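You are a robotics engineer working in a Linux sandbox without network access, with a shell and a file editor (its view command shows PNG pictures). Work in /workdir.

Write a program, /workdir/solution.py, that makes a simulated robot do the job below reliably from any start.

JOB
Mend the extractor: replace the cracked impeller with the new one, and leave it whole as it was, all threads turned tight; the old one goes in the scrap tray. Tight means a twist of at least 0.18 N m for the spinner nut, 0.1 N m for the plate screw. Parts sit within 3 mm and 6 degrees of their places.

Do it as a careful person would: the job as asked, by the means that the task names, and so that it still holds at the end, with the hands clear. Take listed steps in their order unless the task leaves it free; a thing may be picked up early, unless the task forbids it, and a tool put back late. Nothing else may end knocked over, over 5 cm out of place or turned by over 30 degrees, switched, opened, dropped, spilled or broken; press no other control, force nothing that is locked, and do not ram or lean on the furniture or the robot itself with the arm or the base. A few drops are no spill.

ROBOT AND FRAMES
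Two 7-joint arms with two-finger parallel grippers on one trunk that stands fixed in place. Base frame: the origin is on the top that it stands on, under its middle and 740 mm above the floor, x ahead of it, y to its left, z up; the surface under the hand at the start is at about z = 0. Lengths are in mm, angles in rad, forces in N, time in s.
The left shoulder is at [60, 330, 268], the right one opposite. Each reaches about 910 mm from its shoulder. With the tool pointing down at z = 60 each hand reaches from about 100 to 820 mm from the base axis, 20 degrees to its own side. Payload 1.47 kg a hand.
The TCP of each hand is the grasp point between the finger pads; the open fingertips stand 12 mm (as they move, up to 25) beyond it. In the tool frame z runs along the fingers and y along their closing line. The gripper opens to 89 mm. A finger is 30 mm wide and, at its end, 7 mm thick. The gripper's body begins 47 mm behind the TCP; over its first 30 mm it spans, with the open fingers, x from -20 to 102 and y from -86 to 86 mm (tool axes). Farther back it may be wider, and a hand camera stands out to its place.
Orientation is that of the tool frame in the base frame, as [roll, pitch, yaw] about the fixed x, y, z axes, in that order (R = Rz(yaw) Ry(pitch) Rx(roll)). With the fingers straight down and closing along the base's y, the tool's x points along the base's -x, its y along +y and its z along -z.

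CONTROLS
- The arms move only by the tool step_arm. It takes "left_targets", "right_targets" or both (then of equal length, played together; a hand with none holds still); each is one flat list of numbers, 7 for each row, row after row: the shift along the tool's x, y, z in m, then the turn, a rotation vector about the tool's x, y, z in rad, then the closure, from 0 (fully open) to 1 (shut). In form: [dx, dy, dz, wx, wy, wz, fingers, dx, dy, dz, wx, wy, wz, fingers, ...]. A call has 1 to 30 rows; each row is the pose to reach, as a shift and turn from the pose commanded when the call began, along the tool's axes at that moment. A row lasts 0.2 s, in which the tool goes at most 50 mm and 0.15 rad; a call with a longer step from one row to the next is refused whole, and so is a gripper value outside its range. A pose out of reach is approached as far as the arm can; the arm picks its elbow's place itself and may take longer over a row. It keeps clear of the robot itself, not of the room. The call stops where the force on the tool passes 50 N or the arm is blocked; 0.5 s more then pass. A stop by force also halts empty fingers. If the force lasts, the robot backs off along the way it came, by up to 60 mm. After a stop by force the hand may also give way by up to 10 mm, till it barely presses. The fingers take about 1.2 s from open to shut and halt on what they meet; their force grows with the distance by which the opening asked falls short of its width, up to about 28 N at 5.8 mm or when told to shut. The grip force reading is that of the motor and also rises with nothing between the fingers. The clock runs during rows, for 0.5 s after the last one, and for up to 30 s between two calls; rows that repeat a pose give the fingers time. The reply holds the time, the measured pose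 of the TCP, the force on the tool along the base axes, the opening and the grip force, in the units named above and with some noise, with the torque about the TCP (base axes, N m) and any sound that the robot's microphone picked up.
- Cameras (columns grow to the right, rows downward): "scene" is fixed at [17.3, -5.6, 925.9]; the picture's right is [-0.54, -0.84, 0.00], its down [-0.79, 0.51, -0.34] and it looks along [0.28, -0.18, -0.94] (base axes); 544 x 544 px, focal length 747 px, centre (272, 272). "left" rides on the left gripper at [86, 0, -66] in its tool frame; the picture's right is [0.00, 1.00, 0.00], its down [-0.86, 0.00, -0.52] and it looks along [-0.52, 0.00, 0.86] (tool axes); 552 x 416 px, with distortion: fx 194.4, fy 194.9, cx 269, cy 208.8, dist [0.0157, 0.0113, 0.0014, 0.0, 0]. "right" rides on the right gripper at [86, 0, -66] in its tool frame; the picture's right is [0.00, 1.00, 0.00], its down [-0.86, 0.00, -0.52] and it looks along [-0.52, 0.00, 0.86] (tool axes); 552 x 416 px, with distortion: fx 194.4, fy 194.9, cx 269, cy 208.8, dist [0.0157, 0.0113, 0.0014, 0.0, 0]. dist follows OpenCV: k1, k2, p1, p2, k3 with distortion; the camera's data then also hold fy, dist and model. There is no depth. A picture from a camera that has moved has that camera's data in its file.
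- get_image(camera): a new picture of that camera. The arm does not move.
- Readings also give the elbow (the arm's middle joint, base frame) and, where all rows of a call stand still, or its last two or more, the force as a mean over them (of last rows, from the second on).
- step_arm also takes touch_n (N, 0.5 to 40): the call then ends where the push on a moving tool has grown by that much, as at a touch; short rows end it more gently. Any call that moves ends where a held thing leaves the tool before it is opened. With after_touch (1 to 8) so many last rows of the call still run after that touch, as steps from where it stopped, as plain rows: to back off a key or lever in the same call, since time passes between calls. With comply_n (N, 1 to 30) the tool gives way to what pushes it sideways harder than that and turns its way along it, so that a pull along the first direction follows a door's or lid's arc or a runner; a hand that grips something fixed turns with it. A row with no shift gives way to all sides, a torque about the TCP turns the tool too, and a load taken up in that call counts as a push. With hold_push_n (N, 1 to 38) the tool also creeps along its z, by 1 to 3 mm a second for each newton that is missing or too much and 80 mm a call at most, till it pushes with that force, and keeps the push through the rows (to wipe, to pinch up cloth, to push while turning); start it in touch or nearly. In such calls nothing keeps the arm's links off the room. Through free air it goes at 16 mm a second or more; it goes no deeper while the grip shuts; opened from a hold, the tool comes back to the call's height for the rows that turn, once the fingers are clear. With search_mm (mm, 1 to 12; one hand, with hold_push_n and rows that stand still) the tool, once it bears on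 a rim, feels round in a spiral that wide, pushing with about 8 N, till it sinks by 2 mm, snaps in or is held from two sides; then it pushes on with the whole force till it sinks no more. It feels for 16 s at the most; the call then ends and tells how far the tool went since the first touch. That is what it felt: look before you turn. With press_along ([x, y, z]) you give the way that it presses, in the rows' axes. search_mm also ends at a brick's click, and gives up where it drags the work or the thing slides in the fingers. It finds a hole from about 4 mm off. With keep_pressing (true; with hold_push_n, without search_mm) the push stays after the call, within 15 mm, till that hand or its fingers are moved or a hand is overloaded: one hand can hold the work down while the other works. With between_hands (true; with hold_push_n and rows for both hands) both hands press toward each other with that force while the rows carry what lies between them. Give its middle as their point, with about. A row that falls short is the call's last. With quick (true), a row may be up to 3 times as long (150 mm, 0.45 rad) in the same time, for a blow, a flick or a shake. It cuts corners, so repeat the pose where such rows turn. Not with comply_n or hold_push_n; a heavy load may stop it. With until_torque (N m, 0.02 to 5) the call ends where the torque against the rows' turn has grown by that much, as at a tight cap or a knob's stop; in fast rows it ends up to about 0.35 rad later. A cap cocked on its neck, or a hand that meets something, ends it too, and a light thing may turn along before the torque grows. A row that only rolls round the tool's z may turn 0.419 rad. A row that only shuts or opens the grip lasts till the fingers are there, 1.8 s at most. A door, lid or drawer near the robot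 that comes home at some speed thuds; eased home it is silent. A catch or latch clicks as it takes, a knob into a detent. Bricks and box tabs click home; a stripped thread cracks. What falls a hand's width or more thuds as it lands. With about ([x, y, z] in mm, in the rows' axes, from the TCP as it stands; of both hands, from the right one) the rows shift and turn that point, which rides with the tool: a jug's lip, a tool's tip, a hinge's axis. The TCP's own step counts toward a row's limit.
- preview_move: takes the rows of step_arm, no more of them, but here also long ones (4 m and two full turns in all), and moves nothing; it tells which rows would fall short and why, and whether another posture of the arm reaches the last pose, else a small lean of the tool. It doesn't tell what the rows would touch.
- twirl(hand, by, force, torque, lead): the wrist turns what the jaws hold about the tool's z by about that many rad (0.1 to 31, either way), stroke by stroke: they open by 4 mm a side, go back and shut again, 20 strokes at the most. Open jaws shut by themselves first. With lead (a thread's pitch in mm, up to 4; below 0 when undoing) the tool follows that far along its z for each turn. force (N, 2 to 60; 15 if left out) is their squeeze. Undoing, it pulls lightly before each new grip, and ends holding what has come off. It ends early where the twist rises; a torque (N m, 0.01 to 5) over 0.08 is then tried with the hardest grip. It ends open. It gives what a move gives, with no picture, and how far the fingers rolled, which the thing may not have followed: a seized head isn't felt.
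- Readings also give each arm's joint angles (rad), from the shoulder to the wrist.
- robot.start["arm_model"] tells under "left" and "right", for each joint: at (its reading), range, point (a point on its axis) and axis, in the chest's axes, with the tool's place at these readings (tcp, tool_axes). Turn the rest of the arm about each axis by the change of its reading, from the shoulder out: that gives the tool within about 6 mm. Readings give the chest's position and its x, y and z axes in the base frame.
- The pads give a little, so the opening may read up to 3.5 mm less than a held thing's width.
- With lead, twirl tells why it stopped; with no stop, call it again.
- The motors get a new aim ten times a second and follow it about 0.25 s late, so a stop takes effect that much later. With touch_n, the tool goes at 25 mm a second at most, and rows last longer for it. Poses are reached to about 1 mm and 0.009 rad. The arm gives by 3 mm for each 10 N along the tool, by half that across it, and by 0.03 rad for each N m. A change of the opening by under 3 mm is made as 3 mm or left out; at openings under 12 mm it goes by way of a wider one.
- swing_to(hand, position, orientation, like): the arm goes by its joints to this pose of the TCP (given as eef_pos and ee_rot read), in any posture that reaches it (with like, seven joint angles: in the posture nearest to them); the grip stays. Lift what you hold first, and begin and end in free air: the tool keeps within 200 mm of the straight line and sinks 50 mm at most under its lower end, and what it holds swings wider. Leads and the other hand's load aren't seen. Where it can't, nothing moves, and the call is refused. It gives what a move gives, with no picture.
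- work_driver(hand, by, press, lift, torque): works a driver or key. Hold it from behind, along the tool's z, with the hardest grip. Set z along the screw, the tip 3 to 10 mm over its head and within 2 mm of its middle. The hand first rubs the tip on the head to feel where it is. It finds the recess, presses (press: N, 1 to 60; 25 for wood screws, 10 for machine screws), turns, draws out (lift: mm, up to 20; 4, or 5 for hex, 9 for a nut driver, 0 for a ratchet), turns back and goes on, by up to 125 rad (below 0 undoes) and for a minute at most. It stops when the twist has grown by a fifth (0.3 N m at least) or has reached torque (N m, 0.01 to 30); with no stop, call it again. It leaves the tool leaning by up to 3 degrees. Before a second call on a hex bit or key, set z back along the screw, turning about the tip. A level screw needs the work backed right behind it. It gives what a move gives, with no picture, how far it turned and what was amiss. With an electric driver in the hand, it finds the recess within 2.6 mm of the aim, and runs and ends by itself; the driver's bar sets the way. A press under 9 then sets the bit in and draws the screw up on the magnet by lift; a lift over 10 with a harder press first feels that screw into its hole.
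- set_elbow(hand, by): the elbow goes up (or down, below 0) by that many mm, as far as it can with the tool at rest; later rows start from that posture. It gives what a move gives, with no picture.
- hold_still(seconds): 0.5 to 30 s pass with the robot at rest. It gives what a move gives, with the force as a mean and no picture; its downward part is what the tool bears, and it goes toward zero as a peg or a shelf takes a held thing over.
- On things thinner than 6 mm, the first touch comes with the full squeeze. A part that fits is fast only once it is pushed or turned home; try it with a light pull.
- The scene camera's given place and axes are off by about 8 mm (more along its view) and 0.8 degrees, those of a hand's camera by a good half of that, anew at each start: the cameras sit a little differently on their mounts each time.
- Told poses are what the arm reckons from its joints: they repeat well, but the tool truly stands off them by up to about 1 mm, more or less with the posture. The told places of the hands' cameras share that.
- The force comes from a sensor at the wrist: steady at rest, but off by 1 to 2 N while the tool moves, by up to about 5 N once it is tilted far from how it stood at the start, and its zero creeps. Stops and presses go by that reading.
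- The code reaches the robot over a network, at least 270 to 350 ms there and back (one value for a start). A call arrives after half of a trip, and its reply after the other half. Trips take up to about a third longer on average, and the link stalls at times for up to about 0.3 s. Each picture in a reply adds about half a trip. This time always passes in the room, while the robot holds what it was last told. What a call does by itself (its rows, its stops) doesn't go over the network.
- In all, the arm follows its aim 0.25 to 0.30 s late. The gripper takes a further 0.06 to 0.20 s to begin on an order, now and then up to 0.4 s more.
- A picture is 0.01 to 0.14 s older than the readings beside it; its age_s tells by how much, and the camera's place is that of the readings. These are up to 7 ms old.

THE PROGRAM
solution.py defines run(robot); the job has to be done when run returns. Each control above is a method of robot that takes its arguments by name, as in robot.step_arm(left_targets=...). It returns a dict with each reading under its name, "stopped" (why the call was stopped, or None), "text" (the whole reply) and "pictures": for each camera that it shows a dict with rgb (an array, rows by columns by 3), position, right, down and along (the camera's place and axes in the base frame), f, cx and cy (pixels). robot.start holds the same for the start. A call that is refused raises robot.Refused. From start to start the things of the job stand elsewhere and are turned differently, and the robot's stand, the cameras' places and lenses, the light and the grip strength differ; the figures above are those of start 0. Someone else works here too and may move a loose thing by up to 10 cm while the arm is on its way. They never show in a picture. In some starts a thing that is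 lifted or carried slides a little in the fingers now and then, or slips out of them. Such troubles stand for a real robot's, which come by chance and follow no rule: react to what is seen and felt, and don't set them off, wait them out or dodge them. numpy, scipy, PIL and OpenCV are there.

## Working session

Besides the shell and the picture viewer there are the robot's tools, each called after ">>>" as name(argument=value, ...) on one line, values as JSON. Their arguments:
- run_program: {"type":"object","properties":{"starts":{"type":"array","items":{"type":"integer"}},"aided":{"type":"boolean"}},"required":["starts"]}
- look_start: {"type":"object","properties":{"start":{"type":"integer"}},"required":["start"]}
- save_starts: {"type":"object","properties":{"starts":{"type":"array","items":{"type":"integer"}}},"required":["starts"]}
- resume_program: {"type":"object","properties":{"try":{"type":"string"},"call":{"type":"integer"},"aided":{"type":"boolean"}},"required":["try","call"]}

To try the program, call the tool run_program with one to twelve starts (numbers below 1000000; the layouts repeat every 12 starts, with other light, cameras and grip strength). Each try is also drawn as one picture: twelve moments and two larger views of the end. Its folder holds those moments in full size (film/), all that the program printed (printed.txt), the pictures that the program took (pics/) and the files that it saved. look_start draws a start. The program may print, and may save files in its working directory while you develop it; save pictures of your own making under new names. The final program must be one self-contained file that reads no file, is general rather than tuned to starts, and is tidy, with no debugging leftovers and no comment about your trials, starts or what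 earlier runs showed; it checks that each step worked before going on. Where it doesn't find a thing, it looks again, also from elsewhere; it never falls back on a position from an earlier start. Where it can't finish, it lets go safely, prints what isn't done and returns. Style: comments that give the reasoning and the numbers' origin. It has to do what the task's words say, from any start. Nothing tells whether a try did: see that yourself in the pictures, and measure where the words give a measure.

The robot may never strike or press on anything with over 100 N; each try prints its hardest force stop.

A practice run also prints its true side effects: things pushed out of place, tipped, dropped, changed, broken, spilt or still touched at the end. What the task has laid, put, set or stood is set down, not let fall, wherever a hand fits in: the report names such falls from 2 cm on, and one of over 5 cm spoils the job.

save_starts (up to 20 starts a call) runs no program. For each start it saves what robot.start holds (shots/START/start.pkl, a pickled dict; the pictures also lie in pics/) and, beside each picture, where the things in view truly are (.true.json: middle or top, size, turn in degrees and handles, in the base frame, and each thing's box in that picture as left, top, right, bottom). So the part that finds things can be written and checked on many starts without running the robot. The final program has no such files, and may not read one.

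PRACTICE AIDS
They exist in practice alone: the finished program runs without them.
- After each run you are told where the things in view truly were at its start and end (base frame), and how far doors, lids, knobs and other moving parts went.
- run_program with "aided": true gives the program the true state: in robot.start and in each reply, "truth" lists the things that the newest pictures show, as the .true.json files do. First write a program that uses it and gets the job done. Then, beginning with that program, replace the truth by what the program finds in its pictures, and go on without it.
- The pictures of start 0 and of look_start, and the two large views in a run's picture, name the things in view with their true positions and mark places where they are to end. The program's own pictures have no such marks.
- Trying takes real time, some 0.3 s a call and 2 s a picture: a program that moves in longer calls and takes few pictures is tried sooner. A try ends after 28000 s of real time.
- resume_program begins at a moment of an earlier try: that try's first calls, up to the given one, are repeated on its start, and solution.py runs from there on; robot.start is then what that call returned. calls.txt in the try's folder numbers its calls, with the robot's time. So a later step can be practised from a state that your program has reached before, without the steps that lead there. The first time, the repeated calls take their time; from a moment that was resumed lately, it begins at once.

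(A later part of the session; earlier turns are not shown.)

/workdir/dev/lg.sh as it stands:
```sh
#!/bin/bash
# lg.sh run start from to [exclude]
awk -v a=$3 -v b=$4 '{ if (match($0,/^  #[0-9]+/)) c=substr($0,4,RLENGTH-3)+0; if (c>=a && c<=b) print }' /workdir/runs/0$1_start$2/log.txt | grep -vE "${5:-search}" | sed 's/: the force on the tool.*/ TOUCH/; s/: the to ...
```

>>> run_program(starts=[206,207,208,209,210,211,212,213,214,215,216,217], aided=true)

```text
start 206: the program ran to its end; ended at 903 s after 410 calls; force stops 0; side effects: none; picture: runs/056_start206/film.png
truly, at the start (base frame, mm): fan housing middle [193.0, -96.0, 31.0], turned -77.0 degrees; new impeller middle [158.0, 90.0, 17.0], turned -149.0 degrees; inlet plate middle [176.0, -100.0, 59.0], turned -77.0 degrees; fan grille middle [176.0, -100.0, 73.0], turned -77.0 degrees; cracked impeller middle [176.0, -100.0, 29.0], turned -77.0 degrees; scrap tray top [313.0, -310.0, 4.0], turned -108.0 degrees; fan leaflet middle [460.0, 16.0, 133.0], turned -94.0 degrees; scrap tray middle [313.0, -310.0, 15.0], turned -108.0 degrees; screwdriver stand middle [87.0, -457.0, 43.0], turned -89.0 degrees
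truly, at the end (base frame, mm): fan housing middle [193.0, -94.0, 31.0], turned -77.0 degrees; new impeller middle [201.0, 80.0, 17.0], turned -117.0 degrees; inlet plate middle [176.0, -97.0, 59.0], turned -77.0 degrees; spinner nut middle [176.0, -98.0, 52.0], turned -77.0 degrees; plate screw middle [162.0, -39.0, 57.0], turned 157.0 degrees; plate screw middle [190.0, -158.0, 57.0], turned 176.0 degrees; fan grille middle [299.0, 360.0, 16.0], turned 36.0 degrees; cracked impeller middle [176.0, -98.0, 29.0], turned -77.0 degrees; scrap tray top [313.0, -310.0, 4.0], turned -108.0 degrees; fan leaflet middle [460.0, 16.0, 133.0], turned -94.0 degrees; scrap tray middle [313.0, -310.0, 15.0], turned -108.0 degrees
While x off: the plate doesn't come free.
While x off: the plate doesn't come free.
While x drop: the plate doesn't come free.
== DONE

start 207: the program ran to its end; ended at 872 s after 407 calls; force stops 0; side effects: none; picture: runs/056_start207/film.png
truly, at the start (base frame, mm): fan housing middle [184.0, -141.0, 31.0], turned -97.0 degrees; new impeller middle [214.0, 71.0, 17.0], turned 61.0 degrees; inlet plate middle [167.0, -139.0, 59.0], turned -97.0 degrees; spinner nut middle [167.0, -139.0, 52.0], turned -97.0 degrees; fan grille middle [167.0, -139.0, 73.0], turned -97.0 degrees; cracked impeller middle [167.0, -139.0, 29.0], turned -97.0 degrees; scrap tray top [239.0, -436.0, 4.0], turned -75.0 degrees; fan leaflet middle [496.0, -272.0, 133.0], turned -79.0 degrees; scrap tray middle [239.0, -436.0, 15.0], turned -75.0 degrees; screwdriver stand middle [51.0, -499.0, 43.0], turned -61.0 degrees
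truly, at the end (base frame, mm): fan housing middle [183.0, -143.0, 31.0], turned -97.0 degrees; new impeller middle [220.0, 40.0, 17.0], turned 69.0 degrees; inlet plate middle [166.0, -141.0, 59.0], turned -97.0 degrees; spinner nut middle [166.0, -141.0, 52.0], turned -97.0 degrees; plate screw middle [172.0, -78.0, 58.0], turned 36.0 degrees; plate screw middle [161.0, -204.0, 58.0], turned 152.0 degrees; fan grille middle [400.0, 79.0, 16.0], turned -98.0 degrees; cracked impeller middle [166.0, -141.0, 29.0], turned -97.0 degrees; scrap tray top [239.0, -436.0, 4.0], turned -75.0 degrees; fan leaflet middle [496.0, -272.0, 133.0], turned -79.0 degrees; cross screwdriver middle [61.0, -462.0, 114.0], turned -66.0 degrees
While x on: no hand can reach a plate screw.
While x free: the left hand has no way back to its rest.
While x on: no hand can reach a plate screw.
While x free: the left hand has no way back to its rest.
While x drop: the plate doesn't come free.
While x free: the left hand has no way back to its rest.
== DONE

start 208: the program ran to its end; ended at 747 s after 349 calls; force stops 0; side effects: none; picture: runs/056_start208/film.png
truly, at the start (base frame, mm): fan housing middle [241.0, -50.0, 31.0], turned 51.0 degrees; new impeller middle [10.0, -165.0, 17.0], turned -151.0 degrees; inlet plate middle [255.0, -61.0, 59.0], turned 51.0 degrees; spinner nut middle [255.0, -61.0, 52.0], turned 51.0 degrees; plate screw middle [293.0, -13.0, 51.0], turned 51.0 degrees; fan grille middle [255.0, -61.0, 73.0], turned 51.0 degrees; cracked impeller middle [255.0, -61.0, 29.0], turned 51.0 degrees; scrap tray top [126.0, 174.0, 4.0], turned 95.0 degrees; cross screwdriver middle [292.0, 350.0, 114.0], turned 117.0 degrees; screwdriver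 stand middle [299.0, 389.0, 43.0], turned 122.0 degrees; scrap tray middle [126.0, 174.0, 15.0], turned 95.0 degrees
truly, at the end (base frame, mm): fan housing middle [240.0, -53.0, 31.0], turned 52.0 degrees; new impeller middle [299.0, -261.0, 17.0], turned 142.0 degrees; inlet plate middle [254.0, -62.0, 59.0], turned 52.0 degrees; spinner nut middle [254.0, -63.0, 52.0], turned 52.0 degrees; plate screw middle [216.0, -111.0, 57.0], turned -89.0 degrees; plate screw middle [292.0, -15.0, 57.0], turned -124.0 degrees; fan grille middle [301.0, 159.0, 16.0], turned 92.0 degrees; cracked impeller middle [254.0, -63.0, 29.0], turned 52.0 degrees; scrap tray top [126.0, 174.0, 4.0], turned 95.0 degrees; cross screwdriver middle [291.0, 350.0, 114.0], turned 114.0 degrees
While x off: the plate doesn't come free.
While x off: the plate doesn't come free.
While x drop: the plate doesn't come free.
== DONE

start 209: the program ran to its end; ended at 1100 s after 576 calls; force stops 0; side effects: none; picture: runs/056_start209/film.png
truly, at the start (base frame, mm): fan housing middle [230.0, -57.0, 31.0], turned -110.0 degrees; new impeller middle [121.0, 131.0, 17.0], turned 90.0 degrees; inlet plate middle [214.0, -51.0, 59.0], turned -110.0 degrees; spinner nut middle [214.0, -51.0, 52.0], turned -110.0 degrees; fan grille middle [214.0, -51.0, 73.0], turned -110.0 degrees; cracked impeller middle [214.0, -51.0, 29.0], turned -110.0 degrees; scrap tray top [241.0, -305.0, 4.0], turned -89.0 degrees; fan leaflet middle [483.0, -151.0, 133.0], turned -94.0 degrees; screwdriver stand middle [172.0, -467.0, 43.0], turned -84.0 degrees; scrap tray middle [241.0, -305.0, 15.0], turned -89.0 degrees
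truly, at the end (base frame, mm): fan housing middle [234.0, -55.0, 31.0], turned -110.0 degrees; new impeller middle [139.0, 139.0, 17.0], turned 103.0 degrees; inlet plate middle [218.0, -50.0, 59.0], turned -110.0 degrees; spinner nut middle [218.0, -49.0, 52.0], turned -110.0 degrees; plate screw middle [229.0, 117.0, 4.0], turned -6.0 degrees; plate screw middle [198.0, -107.0, 57.0], turned -87.0 degrees; fan grille middle [301.0, 199.0, 16.0], turned -57.0 degrees; cracked impeller middle [218.0, -49.0, 29.0], turned -110.0 degrees; scrap tray top [241.0, -305.0, 4.0], turned -89.0 degrees; fan leaflet middle [483.0, -151.0, 133.0], turned -94.0 degrees
While x on: a plate screw doesn't stand in its boss.
While x on: a plate screw doesn't stand in its boss.
While x drop: the plate doesn't come free.
== DONE

start 210: the program ran to its end; ended at 1001 s after 508 calls; force stops 0; side effects: none; picture: runs/056_start210/film.png
truly, at the start (base frame, mm): fan housing middle [185.0, -31.0, 31.0], turned -36.0 degrees; new impeller middle [210.0, 236.0, 17.0], turned -102.0 degrees; inlet plate middle [175.0, -45.0, 59.0], turned -36.0 degrees; fan grille middle [175.0, -45.0, 73.0], turned -36.0 degrees; cracked impeller middle [175.0, -45.0, 29.0], turned -36.0 degrees; scrap tray top [270.0, -271.0, 4.0], turned -83.0 degrees; fan leaflet middle [495.0, -136.0, 133.0], turned -89.0 degrees; screwdriver stand middle [170.0, -449.0, 43.0], turned -93.0 degrees; scrap tray middle [270.0, -271.0, 15.0], turned -83.0 degrees
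truly, at the end (base frame, mm): fan housing middle [184.0, -32.0, 31.0], turned -35.0 degrees; new impeller middle [227.0, -89.0, 77.0], turned -86.0 degrees; inlet plate middle [323.0, 420.0, 7.0], turned 92.0 degrees; spinner nut middle [174.0, -46.0, 52.0], turned -35.0 degrees; plate screw middle [323.0, 362.0, 8.0], turned -142.0 degrees; fan grille middle [381.0, 220.0, 16.0], turned 10.0 degrees; cracked impeller middle [174.0, -46.0, 29.0], turned -35.0 degrees; scrap tray top [270.0, -271.0, 4.0], turned -83.0 degrees; cross screwdriver middle [198.0, -421.0, 114.0], turned -78.0 degrees
While x on: right hand: stopped in row 10 (right hand): the held thing left the tool; the commanded pose is now the measured one.
While x off: the plate doesn't come free.
While x off: right hand: stopped in row 7 (right hand): the held thing left the tool; the commanded pose is now the measured one.
While x aside: the fingers don't get hold of the new impeller.
While x aside: the fingers don't get hold of the new impeller.
== DONE

start 211: the program ran to its end; ended at 819 s after 395 calls; force stops 0; side effects: none; picture: runs/056_start211/film.png
truly, at the start (base frame, mm): fan housing middle [85.0, 158.0, 31.0], turned -96.0 degrees; new impeller middle [265.0, 260.0, 17.0], turned -82.0 degrees; inlet plate middle [67.0, 160.0, 59.0], turned -96.0 degrees; fan grille middle [67.0, 160.0, 73.0], turned -96.0 degrees; cracked impeller middle [67.0, 160.0, 29.0], turned -96.0 degrees; scrap tray top [276.0, -66.0, 4.0], turned -104.0 degrees; fan leaflet middle [486.0, 38.0, 133.0], turned -94.0 degrees; scrap tray middle [276.0, -66.0, 15.0], turned -104.0 degrees; cross screwdriver middle [58.0, -108.0, 114.0], turned -57.0 degrees
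truly, at the end (base frame, mm): fan housing middle [185.0, 122.0, 31.0], turned -96.0 degrees; new impeller middle [317.0, 219.0, 17.0], turned -85.0 degrees; inlet plate middle [168.0, 123.0, 59.0], turned -96.0 degrees; spinner nut middle [167.0, 124.0, 52.0], turned -96.0 degrees; plate screw middle [173.0, 185.0, 57.0], turned 155.0 degrees; plate screw middle [161.0, 63.0, 57.0], turned 130.0 degrees; fan grille middle [280.0, 438.0, 16.0], turned -2.0 degrees; cracked impeller middle [167.0, 124.0, 29.0], turned -96.0 degrees; fan leaflet middle [486.0, 38.0, 133.0], turned -94.0 degrees; scrap tray middle [276.0, -66.0, 15.0], turned -104.0 degrees; cross screwdriver middle [59.0, -107.0, 114.0], turned -68.0 degrees; screwdriver stand middle [55.0, -147.0, 43.0], turned -52.0 degrees
While x off: the plate doesn't come free.
While x off: the plate doesn't come free.
While x drop: the plate doesn't come free.
== DONE

start 212: the program ran to its end; ended at 824 s after 410 calls; force stops 0; side effects: none; picture: runs/056_start212/film.png
truly, at the start (base frame, mm): fan housing middle [204.0, -123.0, 31.0], turned -44.0 degrees; new impeller middle [289.0, 82.0, 17.0], turned 147.0 degrees; inlet plate middle [192.0, -135.0, 59.0], turned -44.0 degrees; spinner nut middle [192.0, -135.0, 52.0], turned -44.0 degrees; plate screw middle [235.0, -178.0, 51.0], turned -44.0 degrees; fan grille middle [192.0, -135.0, 73.0], turned -44.0 degrees; cracked impeller middle [192.0, -135.0, 29.0], turned -44.0 degrees; scrap tray top [233.0, -438.0, 4.0], turned -102.0 degrees; fan leaflet middle [504.0, -171.0, 133.0], turned -93.0 degrees; scrap tray middle [233.0, -438.0, 15.0], turned -102.0 degrees
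truly, at the end (base frame, mm): fan housing middle [204.0, -124.0, 31.0], turned -45.0 degrees; new impeller middle [300.0, -260.0, 17.0], turned 93.0 degrees; inlet plate middle [400.0, -520.0, 7.0], turned 167.0 degrees; spinner nut middle [192.0, -136.0, 52.0], turned -45.0 degrees; plate screw middle [460.0, -534.0, 9.0], turned 35.0 degrees; fan grille middle [140.0, 141.0, 16.0], turned -100.0 degrees; cracked impeller middle [192.0, -136.0, 29.0], turned -45.0 degrees; scrap tray top [233.0, -438.0, 4.0], turned -102.0 degrees; scrap tray middle [233.0, -438.0, 15.0], turned -102.0 degrees; fan leaflet middle [505.0, -171.0, 133.0], turned -93.0 degrees; cross screwdriver middle [45.0, -507.0, 114.0], turned -95.0 degrees; screwdriver stand middle [23.0, -541.0, 43.0], turned -79.0 degrees
While x off: the plate doesn't come free.
While x off: the plate doesn't come free.
== DONE

start 213: the program ran to its end; ended at 1064 s after 557 calls; force stops 0; side effects: none; picture: runs/056_start213/film.png
truly, at the start (base frame, mm): fan housing middle [191.0, 111.0, 31.0], turned -97.0 degrees; new impeller middle [216.0, 406.0, 17.0], turned -167.0 degrees; inlet plate middle [174.0, 113.0, 59.0], turned -97.0 degrees; spinner nut middle [174.0, 113.0, 52.0], turned -97.0 degrees; fan grille middle [174.0, 113.0, 73.0], turned -97.0 degrees; cracked impeller middle [174.0, 113.0, 29.0], turned -97.0 degrees; scrap tray top [246.0, -119.0, 4.0], turned -90.0 degrees; fan leaflet middle [472.0, 102.0, 133.0], turned -99.0 degrees; scrap tray middle [246.0, -119.0, 15.0], turned -90.0 degrees; cross screwdriver middle [133.0, -106.0, 114.0], turned -97.0 degrees
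truly, at the end (base frame, mm): fan housing middle [175.0, 118.0, 31.0], turned -92.0 degrees; new impeller middle [300.0, 299.0, 17.0], turned 162.0 degrees; inlet plate middle [158.0, 118.0, 59.0], turned -92.0 degrees; spinner nut middle [157.0, 119.0, 52.0], turned -92.0 degrees; plate screw middle [159.0, 180.0, 57.0], turned 37.0 degrees; plate screw middle [155.0, 58.0, 57.0], turned -19.0 degrees; fan grille middle [381.0, 480.0, 16.0], turned 25.0 degrees; cracked impeller middle [157.0, 119.0, 29.0], turned -92.0 degrees; scrap tray top [246.0, -119.0, 4.0], turned -90.0 degrees; fan leaflet middle [472.0, 102.0, 133.0], turned -99.0 degrees; cross screwdriver middle [134.0, -104.0, 114.0], turned -100.0 degrees; scrap tray middle [246.0, -119.0, 15.0], turned -90.0 degrees
While x on: a plate screw doesn't stand in its boss.
While x off: the plate doesn't come free.
While x off: the plate doesn't come free.
While x drop: the plate doesn't come free.
== DONE

start 214: the program ran to its end; ended at 985 s after 472 calls; force stops 0; side effects: none; picture: runs/056_start214/film.png
truly, at the start (base frame, mm): fan housing middle [89.0, -154.0, 31.0], turned -87.0 degrees; new impeller middle [133.0, 2.0, 17.0], turned 165.0 degrees; inlet plate middle [72.0, -155.0, 59.0], turned -87.0 degrees; fan grille middle [72.0, -155.0, 73.0], turned -87.0 degrees; cracked impeller middle [72.0, -155.0, 29.0], turned -87.0 degrees; scrap tray top [227.0, -358.0, 4.0], turned -82.0 degrees; fan leaflet middle [437.0, -250.0, 133.0], turned -85.0 degrees; scrap tray middle [227.0, -358.0, 15.0], turned -82.0 degrees; screwdriver stand middle [43.0, -494.0, 43.0], turned -90.0 degrees
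truly, at the end (base frame, mm): fan housing middle [170.0, -151.0, 31.0], turned -88.0 degrees; new impeller middle [458.0, 101.0, 17.0], turned -151.0 degrees; inlet plate middle [302.0, 300.0, 7.0], turned -81.0 degrees; spinner nut middle [153.0, -152.0, 52.0], turned -87.0 degrees; plate screw middle [312.0, 239.0, 9.0], turned -98.0 degrees; fan grille middle [299.0, 81.0, 16.0], turned -75.0 degrees; cracked impeller middle [153.0, -152.0, 29.0], turned -88.0 degrees; scrap tray top [227.0, -358.0, 4.0], turned -82.0 degrees; fan leaflet middle [437.0, -250.0, 133.0], turned -85.0 degrees; cross screwdriver middle [70.0, -465.0, 114.0], turned -95.0 degrees
While x on: no hand can reach a plate screw.
While x on: no hand can reach a plate screw.
== DONE

start 215: the program ran to its end; ended at 874 s after 433 calls; force stops 0; side effects: none; picture: runs/056_start215/film.png
truly, at the start (base frame, mm): fan housing middle [231.0, -185.0, 31.0], turned -87.0 degrees; new impeller middle [176.0, 11.0, 17.0], turned 114.0 degrees; inlet plate middle [214.0, -186.0, 59.0], turned -87.0 degrees; spinner nut middle [214.0, -186.0, 52.0], turned -87.0 degrees; plate screw middle [211.0, -125.0, 51.0], turned -87.0 degrees; plate screw middle [218.0, -247.0, 51.0], turned -87.0 degrees; fan grille middle [214.0, -186.0, 73.0], turned -87.0 degrees; cracked impeller middle [214.0, -186.0, 29.0], turned -87.0 degrees; scrap tray top [271.0, -408.0, 4.0], turned -91.0 degrees; fan leaflet middle [497.0, -119.0, 133.0], turned -84.0 degrees; scrap tray middle [271.0, -408.0, 15.0], turned -91.0 degrees
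truly, at the end (base frame, mm): fan housing middle [231.0, -186.0, 31.0], turned -87.0 degrees; new impeller middle [181.0, 19.0, 17.0], turned 112.0 degrees; inlet plate middle [214.0, -188.0, 59.0], turned -87.0 degrees; spinner nut middle [214.0, -187.0, 52.0], turned -87.0 degrees; plate screw middle [210.0, -126.0, 57.0], turned 123.0 degrees; plate screw middle [217.0, -248.0, 57.0], turned -166.0 degrees; fan grille middle [220.0, 180.0, 16.0], turned -107.0 degrees; cracked impeller middle [214.0, -187.0, 29.0], turned -87.0 degrees; scrap tray top [271.0, -408.0, 4.0], turned -91.0 degrees; fan leaflet middle [497.0, -119.0, 133.0], turned -84.0 degrees; cross screwdriver middle [121.0, -485.0, 114.0], turned -96.0 degrees; scrap tray middle [271.0, -408.0, 15.0], turned -91.0 degrees
While x off: the plate doesn't come free.
While x off: the plate doesn't come free.
While x drop: the plate doesn't come free.
== DONE

start 216: the program ran to its end; ended at 685 s after 345 calls; force stops 0; side effects: none; picture: runs/056_start216/film.png
truly, at the start (base frame, mm): fan housing middle [237.0, -176.0, 31.0], turned -102.0 degrees; new impeller middle [190.0, 25.0, 17.0], turned -106.0 degrees; inlet plate middle [220.0, -173.0, 59.0], turned -102.0 degrees; spinner nut middle [220.0, -173.0, 52.0], turned -102.0 degrees; plate screw middle [233.0, -113.0, 51.0], turned -102.0 degrees; plate screw middle [208.0, -233.0, 51.0], turned -102.0 degrees; fan grille middle [220.0, -173.0, 73.0], turned -102.0 degrees; cracked impeller middle [220.0, -173.0, 29.0], turned -102.0 degrees; scrap tray top [234.0, -389.0, 4.0], turned -109.0 degrees; fan leaflet middle [525.0, -156.0, 133.0], turned -93.0 degrees; scrap tray middle [234.0, -389.0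, 15.0], turned -109.0 degrees; screwdriver stand middle [53.0, -524.0, 43.0], turned -121.0 degrees
truly, at the end (base frame, mm): fan housing middle [237.0, -173.0, 31.0], turned -102.0 degrees; new impeller middle [179.0, 21.0, 17.0], turned -108.0 degrees; inlet plate middle [220.0, -171.0, 59.0], turned -102.0 degrees; spinner nut middle [220.0, -170.0, 52.0], turned -102.0 degrees; plate screw middle [233.0, -110.0, 57.0], turned 101.0 degrees; plate screw middle [207.0, -230.0, 57.0], turned 166.0 degrees; fan grille middle [320.0, 159.0, 16.0], turned -33.0 degrees; cracked impeller middle [220.0, -170.0, 29.0], turned -102.0 degrees; scrap tray top [234.0, -389.0, 4.0], turned -109.0 degrees; fan leaflet middle [525.0, -156.0, 133.0], turned -93.0 degrees; scrap tray middle [234.0, -389.0, 15.0], turned -109.0 degrees; cross screwdriver middle [91.0, -514.0, 114.0], turned -126.0 degrees
While x off: the plate doesn't come free.
While x off: the plate doesn't come free.
While x drop: the plate doesn't come free.
== DONE

start 217: the program ran to its end; ended at 245 s after 138 calls; force stops 0; side effects: none; picture: runs/056_start217/film.png
truly, at the start (base frame, mm): fan housing middle [175.0, -135.0, 31.0], turned -29.0 degrees; new impeller middle [182.0, 126.0, 17.0], turned -155.0 degrees; inlet plate middle [167.0, -150.0, 59.0], turned -29.0 degrees; spinner nut middle [167.0, -150.0, 52.0], turned -29.0 degrees; plate screw middle [220.0, -179.0, 51.0], turned -29.0 degrees; fan grille middle [167.0, -150.0, 73.0], turned -29.0 degrees; cracked impeller middle [167.0, -150.0, 29.0], turned -29.0 degrees; scrap tray top [322.0, -402.0, 4.0], turned -68.0 degrees; fan leaflet middle [492.0, -60.0, 133.0], turned -77.0 degrees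; scrap tray middle [322.0, -402.0, 15.0], turned -68.0 degrees; screwdriver stand middle [112.0, -503.0, 43.0], turned -85.0 degrees
truly, at the end (base frame, mm): fan housing middle [175.0, -137.0, 31.0], turned -30.0 degrees; new impeller middle [182.0, 126.0, 17.0], turned -155.0 degrees; inlet plate middle [166.0, -152.0, 59.0], turned -30.0 degrees; spinner nut middle [166.0, -152.0, 52.0], turned -30.0 degrees; plate screw middle [113.0, -121.0, 51.0], turned -30.0 degrees; plate screw middle [219.0, -183.0, 51.0], turned -30.0 degrees; fan grille middle [302.0, 240.0, 16.0], turned 38.0 degrees; cracked impeller middle [166.0, -152.0, 29.0], turned -30.0 degrees; scrap tray top [322.0, -402.0, 4.0], turned -68.0 degrees; screwdriver stand middle [120.0, -484.0, 43.0], turned -71.0 degrees; cross screwdriver middle [154.0, -563.0, 11.0], turned 97.0 degrees; scrap tray middle [322.0, -402.0, 15.0], turned -68.0 degrees
While undoing the plate screws: no hand can reach the driver.
While undoing the plate screws: the driver's tip and the screw are not where they should be.
While freeing the hands: the driver's tip and the bore are not where they should be.
While freeing the hands: the driver's tip and the bore are not where they should be.
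While freeing the hands: the driver's tip and the bore are not where they should be.
== FAILED undoing the plate screws
```

```bash
cd /workdir; for s in 206 207 208 209 210 211 212 213 214 215 216; do echo "= $s"; grep -E "^X" runs/056_start$s/log.txt | grep -v -E "^X trial|\] [TR] [01] felt" | cut -c1-170; done
```

```text
= 206
X [33] SEATED helix=1 home=1 [(60, 2, 57, 0), (-62, 1, 57, 0)] [(53.0, 0)]
= 207
X [33] SEATED helix=1 home=1 [(65, 3, 59, 41), (-58, 2, 57, 0)] [(52.0, 0)]
= 208
X [33] SEATED helix=1 home=1 [(60, -2, 57, 0), (-62, -2, 57, 0)] [(53.0, 0)]
= 209
X [33] SEATED helix=1 home=1 [(59, 4, 57, 0), (-58, -6, 61, 2)] [(54.0, 1)]
= 210
X [38] SEATED helix=1 home=1 [(67, 3, 59, 69), (-60, 1, 57, 0)] [(52.0, 0)]
X drop plate r 39
X found plate believed (150.4 -76.0 61.9 y-35.1 l0.3,0.0) true [([152.0, -77.0, 69.0], [62.0, 76.0], 0)]
X RECOVERED plate believed (320.7 419.6 0.0 y92.4 l0.0,0.0) true [([323.0, 420.0, 7.0], [0.0, 15.0], 0)]
X drop new impeller r 76
X found new impeller believed None true [([225.0, -96.0, 78.0], [47.0, 109.0], 15)]
X LOST new impeller believed None true [([227.0, -89.0, 77.0], [45.0, 110.0], 15)]
= 211
X [33] SEATED helix=0 home=1 [(61, 0, 57, 0), (-61, 0, 57, 0)] [(53.0, 0)]
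X [41] SEATED helix=1 home=1 [(63, 1, 57, 0), (-60, 1, 57, 0)] [(52.0, 0)]
= 212
X [33] SEATED helix=0 home=1 [(60, 1, 57, 0), (-62, 1, 57, 0)] [(52.0, 0)]
X drop plate r 110
X found plate believed (310.1 -192.9 37.4 y-40.8 l22.5,-19.6) true [([313.0, -194.0, 44.0], [0.0, 88.0], 30)]
X RECOVERED plate believed (399.8 -519.7 0.0 y-193.0 l0.0,0.0) true [([400.0, -520.0, 7.0], [0.0, 15.0], 0)]
X drop new impeller r 63
X found new impeller believed (220.5 -191.7 58.2 y-44.7 l-7.5,7.2) true [([217.0, -190.0, 75.0], [49.0, 102.0], 11)]
X RECOVERED new impeller believed (300.4 -260.2 0.0 y-12.2 l0.0,0.0) true [([300.0, -260.0, 17.0], [0.0, 34.0], 0)]
= 213
X [36] SEATED helix=0 home=1 [(62, 1, 57, 0), (-57, 3, 59, 41)] [(52.0, 0)]
= 214
X [33] SEATED helix=0 home=1 [(58, 2, 59, 41), (-65, 3, 58, 41)] [(52.0, 0)]
X drop plate r 58
X found plate believed (207.3 -170.9 62.2 y-87.6 l-0.6,-0.1) true [([208.0, -169.0, 69.0], [62.0, 77.0], 0)]
X RECOVERED plate believed (300.8 299.5 0.0 y-80.6 l0.0,0.0) true [([302.0, 300.0, 7.0], [0.0, 15.0], 0)]
X drop new impeller r 36
X found new impeller believed (173.2 -181.4 55.3 y-22.5 l8.9,-6.8) true [([176.0, -183.0, 72.0], [43.0, 101.0], 12)]
X RECOVERED new impeller believed (459.1 100.3 0.0 y-29.9 l0.0,0.0) true [([458.0, 101.0, 17.0], [0.0, 34.0], 0)]
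= 215
X [45] SEATED helix=0 home=1 [(63, 1, 57, 0), (-59, 1, 57, 0)] [(52.0, 0)]
= 216
X [33] SEATED helix=1 home=1 [(61, 0, 57, 0), (-61, 0, 57, 0)] [(52.0, 0)]
```

```bash
cd /workdir; bash dev/lg.sh 56 217 70 140 "search" | cut -c1-175
```

```text
#70 t136 r travel n21 (301.3 239.7 119.9 y38.4 l0.2,-0.0) F[-0.1 -0.2 -0.8] Mz0.01 w42.0 
fit[15] grille x1 (300.8 239.6 76.4 y38.2 l0.2,-0.0) share 0.79 moved 0.6 err [-0.14 -0.45] dyaw 0.2 true z [76.0, 109.0] tilt 0
fit[15] grille x1 (299.1 238.3 77.9 y38.2 l4.2,3.1) share 0.67 moved 2.7 err [-0.72 -0.89] dyaw 0.2 true z [76.0, 109.0] tilt 0
fit[15] grille x1 (292.0 232.8 76.9 y38.2 l0.2,-0.0) share 0.68 moved 5.5 err [-8.96 -7.24] dyaw 0.2 true z [76.0, 109.0] tilt 0
fit[15] grille x1 (291.6 232.2 76.6 y38.2 l0.9,0.5) share 0.82 moved 6.1 err [-9.16 -7.63] dyaw 0.2 true z [76.0, 109.0] tilt 0
fit[15] grille x1 (300.8 239.6 76.4 y38.2 l0.2,-0.0) share 0.79 moved 6.4 err [-0.14 -0.44] dyaw 0.2 true z [76.0, 109.0] tilt 0
fit[15] grille x1 (300.6 239.3 76.4 y38.2 l0.6,0.3) share 0.78 moved 6.7 err [-0.22 -0.57] dyaw 0.2 true z [76.0, 109.0] tilt 0
#72 t138 r park n2 (300.9 239.9 92.0 y38.4 l0.2,0.1) F[ 0.3 -0.2 -0.7] Mz0.00 w42.0 
#73 t142 r lower n14 t3 (301.9 239.4 43.1 y38.4 l0.0,0.1) F[ 0.2 -0.1 0. ] Mz0.01 w42.0 row 14 TOUCH
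#74 t143 r grip n1 (301.2 240.1 43.2 y38.3 l0.0,0.1) F[ 0. -0.1 -0.2] Mz0.01 w62.0 
#75 t145 r release n5 (300.9 239.6 109.6 y38.3 l0.1,0.1) F[ 0.1 -0.3 -0.1] Mz-0.01 w62.0 
== STEP 2 undoing the plate screws at call 75 cpu 16
While undoing the plate screws: no hand can reach the driver.
#76 t150 l free_hands n1 (312.0 330.5 467.4 y-25.9 l0.2,0.1) F[ 0.1 -0.1 -0.4] Mz0.00 w0.0 
#77 t151 r free_hands n1 (301.0 239.7 109.4 y38.4 l0.0,0.1) F[ 0.2 -0.1 0.1] Mz-0.01 w62.0 
#78 t153 r free_hands n7 (301.4 239.4 176.0 y38.4 l0.1,0.1) F[ 0. -0.3 -0.4] Mz0.00 w62.0 
#80 t158 r travel n19 (310.5 -329.7 470.6 y25.9 l-0.0,0.3) F[-0.1 0. 0. ] Mz0.00 w62.0 
#82 t163 r travel n16 (134.3 -467.2 252.6 y-85.2 l0.8,-8.6) F[ 0. -0.1 -0.2] Mz0.00 w55.2 
screws [([113.0, -121.0, 51.0], [42.0, 60.0], 0)]
fit[16] stand x1 (111.0 -501.9 0.0 y-84.7 l0.0,0.0) share 0.85 moved 2.4 err [-1.04 1.07] dyaw 0.3 true z [0.0, 85.0] tilt 0
fit[16] stand x1 (111.0 -501.9 0.0 y-84.7 l0.0,0.0) share 0.85 moved 2.2 err [-1.04 1.07] dyaw 0.3 true z [0.0, 85.0] tilt 0
#84 t166 r align n3 (136.4 -465.8 252.9 y-84.6 l0.9,-8.5) F[-0.3 0.1 -0.3] Mz-0.01 w55.2 
#85 t167 r align n3 (135.4 -466.8 251.6 y-84.6 l0.9,-8.5) F[-0.3 -0.5 -0.3] Mz-0.01 w55.2 
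#86 t171 r fetch n14 t3.5 (135.5 -466.8 185.4 y-84.6 l0.9,-8.5) F[-0.3 0. -0.1] Mz-0.01 w55.2 
#87 t172 r grip n1 (135.6 -466.8 185.6 y-84.6 l0.9,-8.5) F[-0.4 -0.1 0.2] Mz-0.01 w31.6 
#88 t175 r lift n10 t7 (135.3 -466.2 209.7 y-84.6 l0.9,-8.5) F[-0.1 -0.2 -1.2] Mz-0.01 w31.6 
#89 t177 r lift n6 (135.4 -466.5 273.8 y-84.6 l0.9,-8.5) F[-0.2 -0.1 -0.7] Mz-0.02 w31.6 
screws [([113.0, -121.0, 51.0], [42.0, 60.0], 0)]
fit[17] driver x1 (135.2 -465.6 98.2 y-84.6 l0.1,0.0) share 0.85 moved 2.0 err [-0.63 5.44] dyaw 3.4 true z [99.0, 305.0] tilt 87
fit[17] driver x1 (135.2 -465.3 98.7 y-84.6 l0.1,-0.3) share 0.85 moved 1.8 err [-0.61 5.17] dyaw 3.4 true z [99.0, 305.0] tilt 87
fit[17] driver x1 (135.2 -467.9 101.5 y-84.6 l0.1,0.0) share 0.75 moved 7.3 err [-0.6 3.15] dyaw 3.4 true z [99.0, 305.0] tilt 87
fit[17] driver x1 (135.6 -470.8 100.6 y-84.6 l-0.1,1.7) share 0.75 moved 10.2 err [-0.58 3.3 ] dyaw 3.4 true z [99.0, 305.0] tilt 87
fit[17] driver x1 (135.2 -465.7 98.3 y-84.6 l0.1,0.0) share 0.85 moved 6.8 err [-0.62 5.29] dyaw 3.4 true z [99.0, 305.0] tilt 87
fit[17] driver x1 (135.1 -464.8 99.8 y-84.6 l0.2,-1.0) share 0.80 moved 7.7 err [-0.6 4.44] dyaw 3.4 true z [99.0, 305.0] tilt 87
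#92 t183 r travel n18 (220.3 -180.9 253.6 y-91.8 l-0.3,-8.4) F[-0.3 -0.1 -0.9] Mz-0.01 w31.6 
screws [([113.0, -121.0, 51.0], [42.0, 60.0], 0), ([219.0, -183.0, 51.0], [42.0, 60.0], 0)]
fit[18] housing x1 (164.8 -151.6 0.0 y329.7 l0.0,0.0) share 1.00 moved 2.2 err [-0.72 0.16] dyaw -0.3 true z [0.0, 62.0] tilt 0
fit[18] housing x1 (164.8 -151.6 0.0 y329.7 l0.0,0.0) share 1.00 moved 1.4 err [-0.72 0.16] dyaw -0.3 true z [0.0, 62.0] tilt 0
screws [([113.0, -121.0, 51.0], [42.0, 60.0], 0), ([219.0, -183.0, 51.0], [42.0, 60.0], 0)]
fit[19] driver x1 (221.2 -171.2 76.2 y-91.6 l-0.0,-0.1) share 0.91 moved 9.3 err [1.09 8.55] dyaw -2.6 true z [83.0, 288.0] tilt 91
fit[19] driver x1 (221.1 -168.6 79.6 y-91.6 l-0.1,-2.6) share 0.90 moved 11.7 err [0.9 6.85] dyaw -2.6 true z [83.0, 288.0] tilt 91
fit[19] driver x1 (221.2 -171.1 76.2 y-91.6 l-0.0,-0.1) share 0.91 moved 4.5 err [1.09 8.66] dyaw -2.6 true z [83.0, 288.0] tilt 91
fit[19] driver x1 (221.2 -169.2 78.8 y-91.6 l-0.1,-2.0) share 0.91 moved 5.1 err [0.96 7.3 ] dyaw -2.6 true z [83.0, 288.0] tilt 91
fit[19] driver x1 (220.4 -186.1 77.6 y-91.8 l-0.0,-0.1) share 0.00 moved 0.0 err [ 0.33 -6.39] dyaw -2.8 true z [83.0, 288.0] tilt 91
fit[19] driver x1 (220.4 -186.1 77.6 y-91.8 l-0.0,-0.1) share 0.00 moved 0.0 err [ 0.33 -6.39] dyaw -2.8 true z [83.0, 288.0] tilt 91
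#95 t185 r gauge_driver n1 (226.4 -176.8 247.4 y-92.2 l-0.4,-8.4) F[-0.1 -0.5 -1. ] Mz-0.02 w31.6 
#96 t188 r lower n7 t3 (226.6 -176.3 226.0 y-92.2 l-0.4,-8.4) F[-0.2 -0.5 0.4] Mz-0.01 w31.6 row 7 TOUCH
#97 t189 r gauge_driver n4 h5 (226.7 -176.1 226.0 y-92.2 l-0.3,-8.3) F[-0.6 -0.8 4.5] Mz-0.01 w31.6 
screws [([113.0, -121.0, 51.0], [42.0, 60.0], 0), ([219.0, -183.0, 51.0], [42.0, 60.0], 0)]
#99 t191 r gauge_driver n3 (226.0 -176.7 240.2 y-92.2 l-0.4,-8.4) F[-0.2 -0.2 -1.2] Mz-0.01 w31.6 
fit[20] driver x1 (227.4 -164.5 56.0 y-92.0 l0.0,-0.0) share 0.45 moved 2.2 err [ 0.47 10.45] dyaw -1.0 true z [56.0, 260.0] tilt 90
fit[20] screw x1 (218.0 -182.5 57.0 y329.7 l0.0,0.0) share 1.00 moved 0.4 err [-1. 0.46] dyaw 0.0 true z [42.0, 60.0] tilt 0
While undoing the plate screws: the driver's tip and the screw are not where they should be.
#100 t192 l free_hands n1 (313.3 330.5 466.7 y-25.9 l0.2,0.1) F[ 0.5 0. -0.5] Mz0.01 w0.0 
#101 t194 r free_hands n1 (226.0 -176.7 240.1 y-92.2 l-0.4,-8.4) F[-0.5 -0.2 -1.2] Mz-0.01 w31.6 
#102 t197 r free_hands n13 (226.0 -176.7 277.3 y-92.2 l-0.4,-8.4) F[ 0.2 -0.1 -1.2] Mz-0.01 w31.6 
#104 t202 r travel n19 (135.7 -476.2 277.6 y-84.7 l0.7,-8.2) F[-0.4 -0.1 -1.3] Mz-0.01 w31.6 
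screws [([113.0, -121.0, 51.0], [42.0, 60.0], 0)]
fit[21] stand x1 (111.1 -501.8 0.0 y-84.6 l0.0,0.0) share 0.97 moved 0.2 err [-0.94 0.24] dyaw 0.4 true z [0.0, 85.0] tilt 0
fit[21] stand x1 (111.1 -501.8 0.0 y-84.6 l0.0,0.0) share 0.97 moved 0.2 err [-0.95 0.24] dyaw 0.4 true z [0.0, 85.0] tilt 0
screws [([113.0, -121.0, 51.0], [42.0, 60.0], 0)]
fit[22] driver x1 (136.1 -466.8 99.8 y-84.4 l-0.1,0.1) share 0.90 moved 0.7 err [-0.09 8.34] dyaw 3.6 true z [107.0, 312.0] tilt 90
fit[22] driver x1 (136.1 -466.3 100.5 y-84.4 l-0.1,-0.4) share 0.90 moved 1.0 err [-0.08 7.95] dyaw 3.6 true z [107.0, 312.0] tilt 90
fit[22] driver x1 (136.1 -466.7 99.7 y-84.4 l-0.1,0.1) share 0.90 moved 5.7 err [-0.1 8.43] dyaw 3.6 true z [107.0, 312.0] tilt 90
fit[22] driver x1 (136.2 -466.8 99.6 y-84.4 l-0.2,0.1) share 0.90 moved 5.8 err [-0.07 8.48] dyaw 3.6 true z [107.0, 312.0] tilt 90
fit[22] driver x1 (136.1 -466.9 99.8 y-84.4 l-0.1,0.1) share 0.90 moved 6.2 err [-0.09 8.26] dyaw 3.6 true z [107.0, 312.0] tilt 90
fit[22] driver x1 (136.0 -465.8 101.4 y-84.4 l-0.1,-1.0) share 0.90 moved 7.6 err [-0.06 7.42] dyaw 3.6 true z [107.0, 312.0] tilt 90
#107 t204 r gauge_driver n1 (145.9 -474.5 277.0 y-84.7 l0.8,-8.2) F[-0.3 0. -1.1] Mz-0.01 w31.6 
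#108 t207 r lower n7 t3 (145.2 -474.9 255.1 y-84.8 l0.7,-8.2) F[-0.5 0.1 -0.2] Mz-0.02 w31.6 row 7 TOUCH
#109 t209 r gauge_driver n4 h5 (145.7 -475.5 255.0 y-84.8 l0.7,-8.4) F[-0.6 0.6 4.1] Mz-0.01 w31.6 
screws [([113.0, -121.0, 51.0], [42.0, 60.0], 0)]
#111 t211 r gauge_driver n3 (145.4 -475.3 269.1 y-84.7 l0.7,-8.2) F[-0.2 -0.4 -1.1] Mz-0.01 w31.6 
fit[23] driver x1 (144.5 -463.4 85.0 y-84.5 l-0.1,-0.1) share 0.42 moved 2.6 err [-1.77 11.32] dyaw -0.5 true z [85.0, 289.0] tilt 91
fit[23] bore x1 (135.2 -466.7 84.8 y-84.6 l0.0,0.0) share 1.00 moved 0.5 
While freeing the hands: the driver's tip and the bore are not where they should be.
#112 t212 l free_hands n1 (314.5 330.3 466.4 y-25.9 l0.2,0.2) F[ 0.4 0. -0.1] Mz0.00 w0.0 
#113 t213 r free_hands n1 (145.3 -475.3 268.6 y-84.8 l0.7,-8.2) F[-0.4 -0.4 -1.2] Mz-0.01 w31.6 
#114 t215 r free_hands n4 (145.4 -475.3 277.5 y-84.7 l0.7,-8.2) F[-0.2 0. -1.2] Mz-0.02 w31.6 
#116 t217 r travel n3 (135.9 -475.6 276.9 y-84.8 l0.7,-8.2) F[-0.1 -0.1 -1.1] Mz-0.01 w31.6 
screws [([113.0, -121.0, 51.0], [42.0, 60.0], 0)]
fit[24] stand x1 (110.8 -501.7 0.0 y-84.6 l0.0,0.0) share 0.95 moved 0.3 err [-1.21 0.29] dyaw 0.4 true z [0.0, 85.0] tilt 0
fit[24] stand x1 (110.8 -501.7 0.0 y-84.6 l0.0,0.0) share 0.95 moved 0.3 err [-1.21 0.3 ] dyaw 0.4 true z [0.0, 85.0] tilt 0
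screws [([113.0, -121.0, 51.0], [42.0, 60.0], 0)]
fit[25] driver x1 (136.4 -466.1 99.1 y-84.3 l-0.1,0.1) share 0.90 moved 0.1 err [0.16 8.98] dyaw 1.7 true z [107.0, 311.0] tilt 90
fit[25] driver x1 (136.4 -466.0 99.4 y-84.3 l-0.1,-0.1) share 0.90 moved 0.4 err [0.17 8.87] dyaw 1.7 true z [107.0, 311.0] tilt 90
fit[25] driver x1 (136.4 -466.0 99.1 y-84.3 l-0.1,0.1) share 0.90 moved 5.8 err [0.16 9.09] dyaw 1.7 true z [107.0, 311.0] tilt 90
fit[25] driver x1 (136.5 -466.5 98.5 y-84.3 l-0.2,0.5) share 0.90 moved 6.3 err [0.18 9.4 ] dyaw 1.7 true z [107.0, 311.0] tilt 90
fit[25] driver x1 (136.4 -466.2 99.2 y-84.3 l-0.1,0.1) share 0.90 moved 6.1 err [0.16 8.9 ] dyaw 1.7 true z [107.0, 311.0] tilt 90
fit[25] driver x1 (136.3 -465.5 100.2 y-84.4 l-0.1,-0.7) share 0.90 moved 7.0 err [0.16 8.34] dyaw 1.6 true z [107.0, 311.0] tilt 90
#119 t219 r gauge_driver n1 (145.1 -475.1 276.7 y-85.2 l0.7,-8.2) F[-0.4 -0.2 -1. ] Mz-0.01 w31.6 
#120 t221 r lower n6 t3 (145.0 -474.8 254.9 y-85.3 l0.6,-8.3) F[-0.1 0.1 0.3] Mz-0.01 w31.6 row 6 TOUCH
#121 t223 r gauge_driver n4 h5 (145.2 -475.2 254.9 y-85.3 l0.6,-8.4) F[-0.6 0.4 4.3] Mz0.00 w31.6 
screws [([113.0, -121.0, 51.0], [42.0, 60.0], 0)]
#123 t225 r gauge_driver n3 (145.1 -475.1 268.9 y-85.2 l0.6,-8.2) F[-0.3 -0.1 -1.2] Mz-0.02 w31.6 
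fit[26] driver x1 (144.3 -463.3 85.0 y-84.8 l-0.1,-0.1) share 0.42 moved 2.3 err [-0.84 10.44] dyaw 0.2 true z [85.0, 289.0] tilt 91
fit[26] bore x1 (135.2 -466.8 84.7 y-84.6 l0.0,0.0) share 1.00 moved 0.6 
While freeing the hands: the driver's tip and the bore are not where they should be.
#124 t226 l free_hands n1 (316.4 330.3 466.4 y-25.9 l0.2,0.2) F[-0.3 -0.2 0.2] Mz0.01 w0.0 
#125 t228 r free_hands n1 (145.1 -475.2 268.2 y-85.2 l0.6,-8.2) F[ 0. 0.1 -1.2] Mz-0.01 w31.6 
#126 t229 r free_hands n4 (145.1 -475.1 277.6 y-85.2 l0.6,-8.2) F[-0.1 0. -0.4] Mz-0.01 w31.6 
#128 t231 r travel n3 (135.2 -475.3 277.3 y-85.3 l0.6,-8.2) F[ 0.1 -0.2 -0.9] Mz-0.01 w31.6 
screws [([113.0, -121.0, 51.0], [42.0, 60.0], 0)]
fit[27] stand x1 (110.9 -501.8 0.0 y-84.4 l0.0,0.0) share 1.00 moved 0.1 err [-1.08 0.24] dyaw 0.6 true z [0.0, 85.0] tilt 0
fit[27] stand x1 (110.9 -501.8 0.0 y-84.4 l0.0,0.0) share 1.00 moved 0.1 err [-1.08 0.24] dyaw 0.6 true z [0.0, 85.0] tilt 0
screws [([113.0, -121.0, 51.0], [42.0, 60.0], 0)]
fit[28] driver x1 (135.9 -466.0 99.7 y-84.7 l-0.1,0.1) share 0.90 moved 0.2 err [0.71 9.12] dyaw -0.7 true z [107.0, 311.0] tilt 90
fit[28] driver x1 (136.0 -465.9 99.8 y-84.7 l-0.1,-0.0) share 0.90 moved 0.3 err [0.73 9.06] dyaw -0.7 true z [107.0, 311.0] tilt 90
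fit[28] driver x1 (135.9 -465.9 99.6 y-84.7 l-0.1,0.1) share 0.90 moved 6.0 err [0.71 9.19] dyaw -0.7 true z [107.0, 311.0] tilt 90
fit[28] driver x1 (136.0 -466.4 98.9 y-84.7 l-0.2,0.6) share 0.90 moved 6.6 err [0.73 9.56] dyaw -0.7 true z [107.0, 311.0] tilt 90
fit[28] driver x1 (135.9 -466.1 99.7 y-84.7 l-0.1,0.1) share 0.90 moved 5.9 err [0.71 9.04] dyaw -0.7 true z [107.0, 311.0] tilt 90
fit[28] driver x1 (135.9 -465.4 100.6 y-84.7 l-0.1,-0.6) share 0.90 moved 6.7 err [0.72 8.55] dyaw -0.7 true z [107.0, 311.0] tilt 90
#131 t233 r gauge_driver n1 (144.5 -474.6 276.2 y-85.2 l0.8,-8.2) F[-0.3 0.2 -0.9] Mz-0.02 w31.6 
#132 t236 r lower n6 t3 (144.8 -474.6 254.9 y-85.2 l0.8,-8.2) F[-0.1 0.2 0.1] Mz-0.01 w31.6 row 6 TOUCH
#133 t238 r gauge_driver n4 h5 (145.0 -474.9 254.9 y-85.2 l0.8,-8.3) F[-0.3 0.6 4.2] Mz0.00 w31.6 
screws [([113.0, -121.0, 51.0], [42.0, 60.0], 0)]
#135 t239 r gauge_driver n3 (144.9 -474.9 268.7 y-85.2 l0.8,-8.2) F[-0.3 0.2 -1. ] Mz-0.02 w31.6 
fit[29] driver x1 (143.5 -462.8 85.0 y-84.5 l0.1,0.0) share 0.42 moved 2.9 err [-1.36 11.24] dyaw -22.5 true z [85.0, 289.0] tilt 90
fit[29] bore x1 (135.2 -466.6 84.8 y-84.4 l0.0,0.0) share 1.00 moved 0.4 
While freeing the hands: the driver's tip and the bore are not where they should be.
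#136 t242 r lower n24 t3 (145.1 -474.8 254.9 y-85.2 l0.8,-8.2) F[-0.3 0.1 0.3] Mz-0.02 w31.6 row 6 TOUCH
#137 t243 r grip n1 (145.2 -474.8 254.8 y-85.2 l0.8,-8.3) F[-0.2 0.1 -0.1] Mz-0.02 w54.8 heard: thud
#138 t245 r release n5 (144.6 -474.5 321.5 y-85.2 l0.8,-8.2) F[-0.1 -0.1 -0.3] Mz-0.02 w54.8 
== FAILED undoing the plate screws
```

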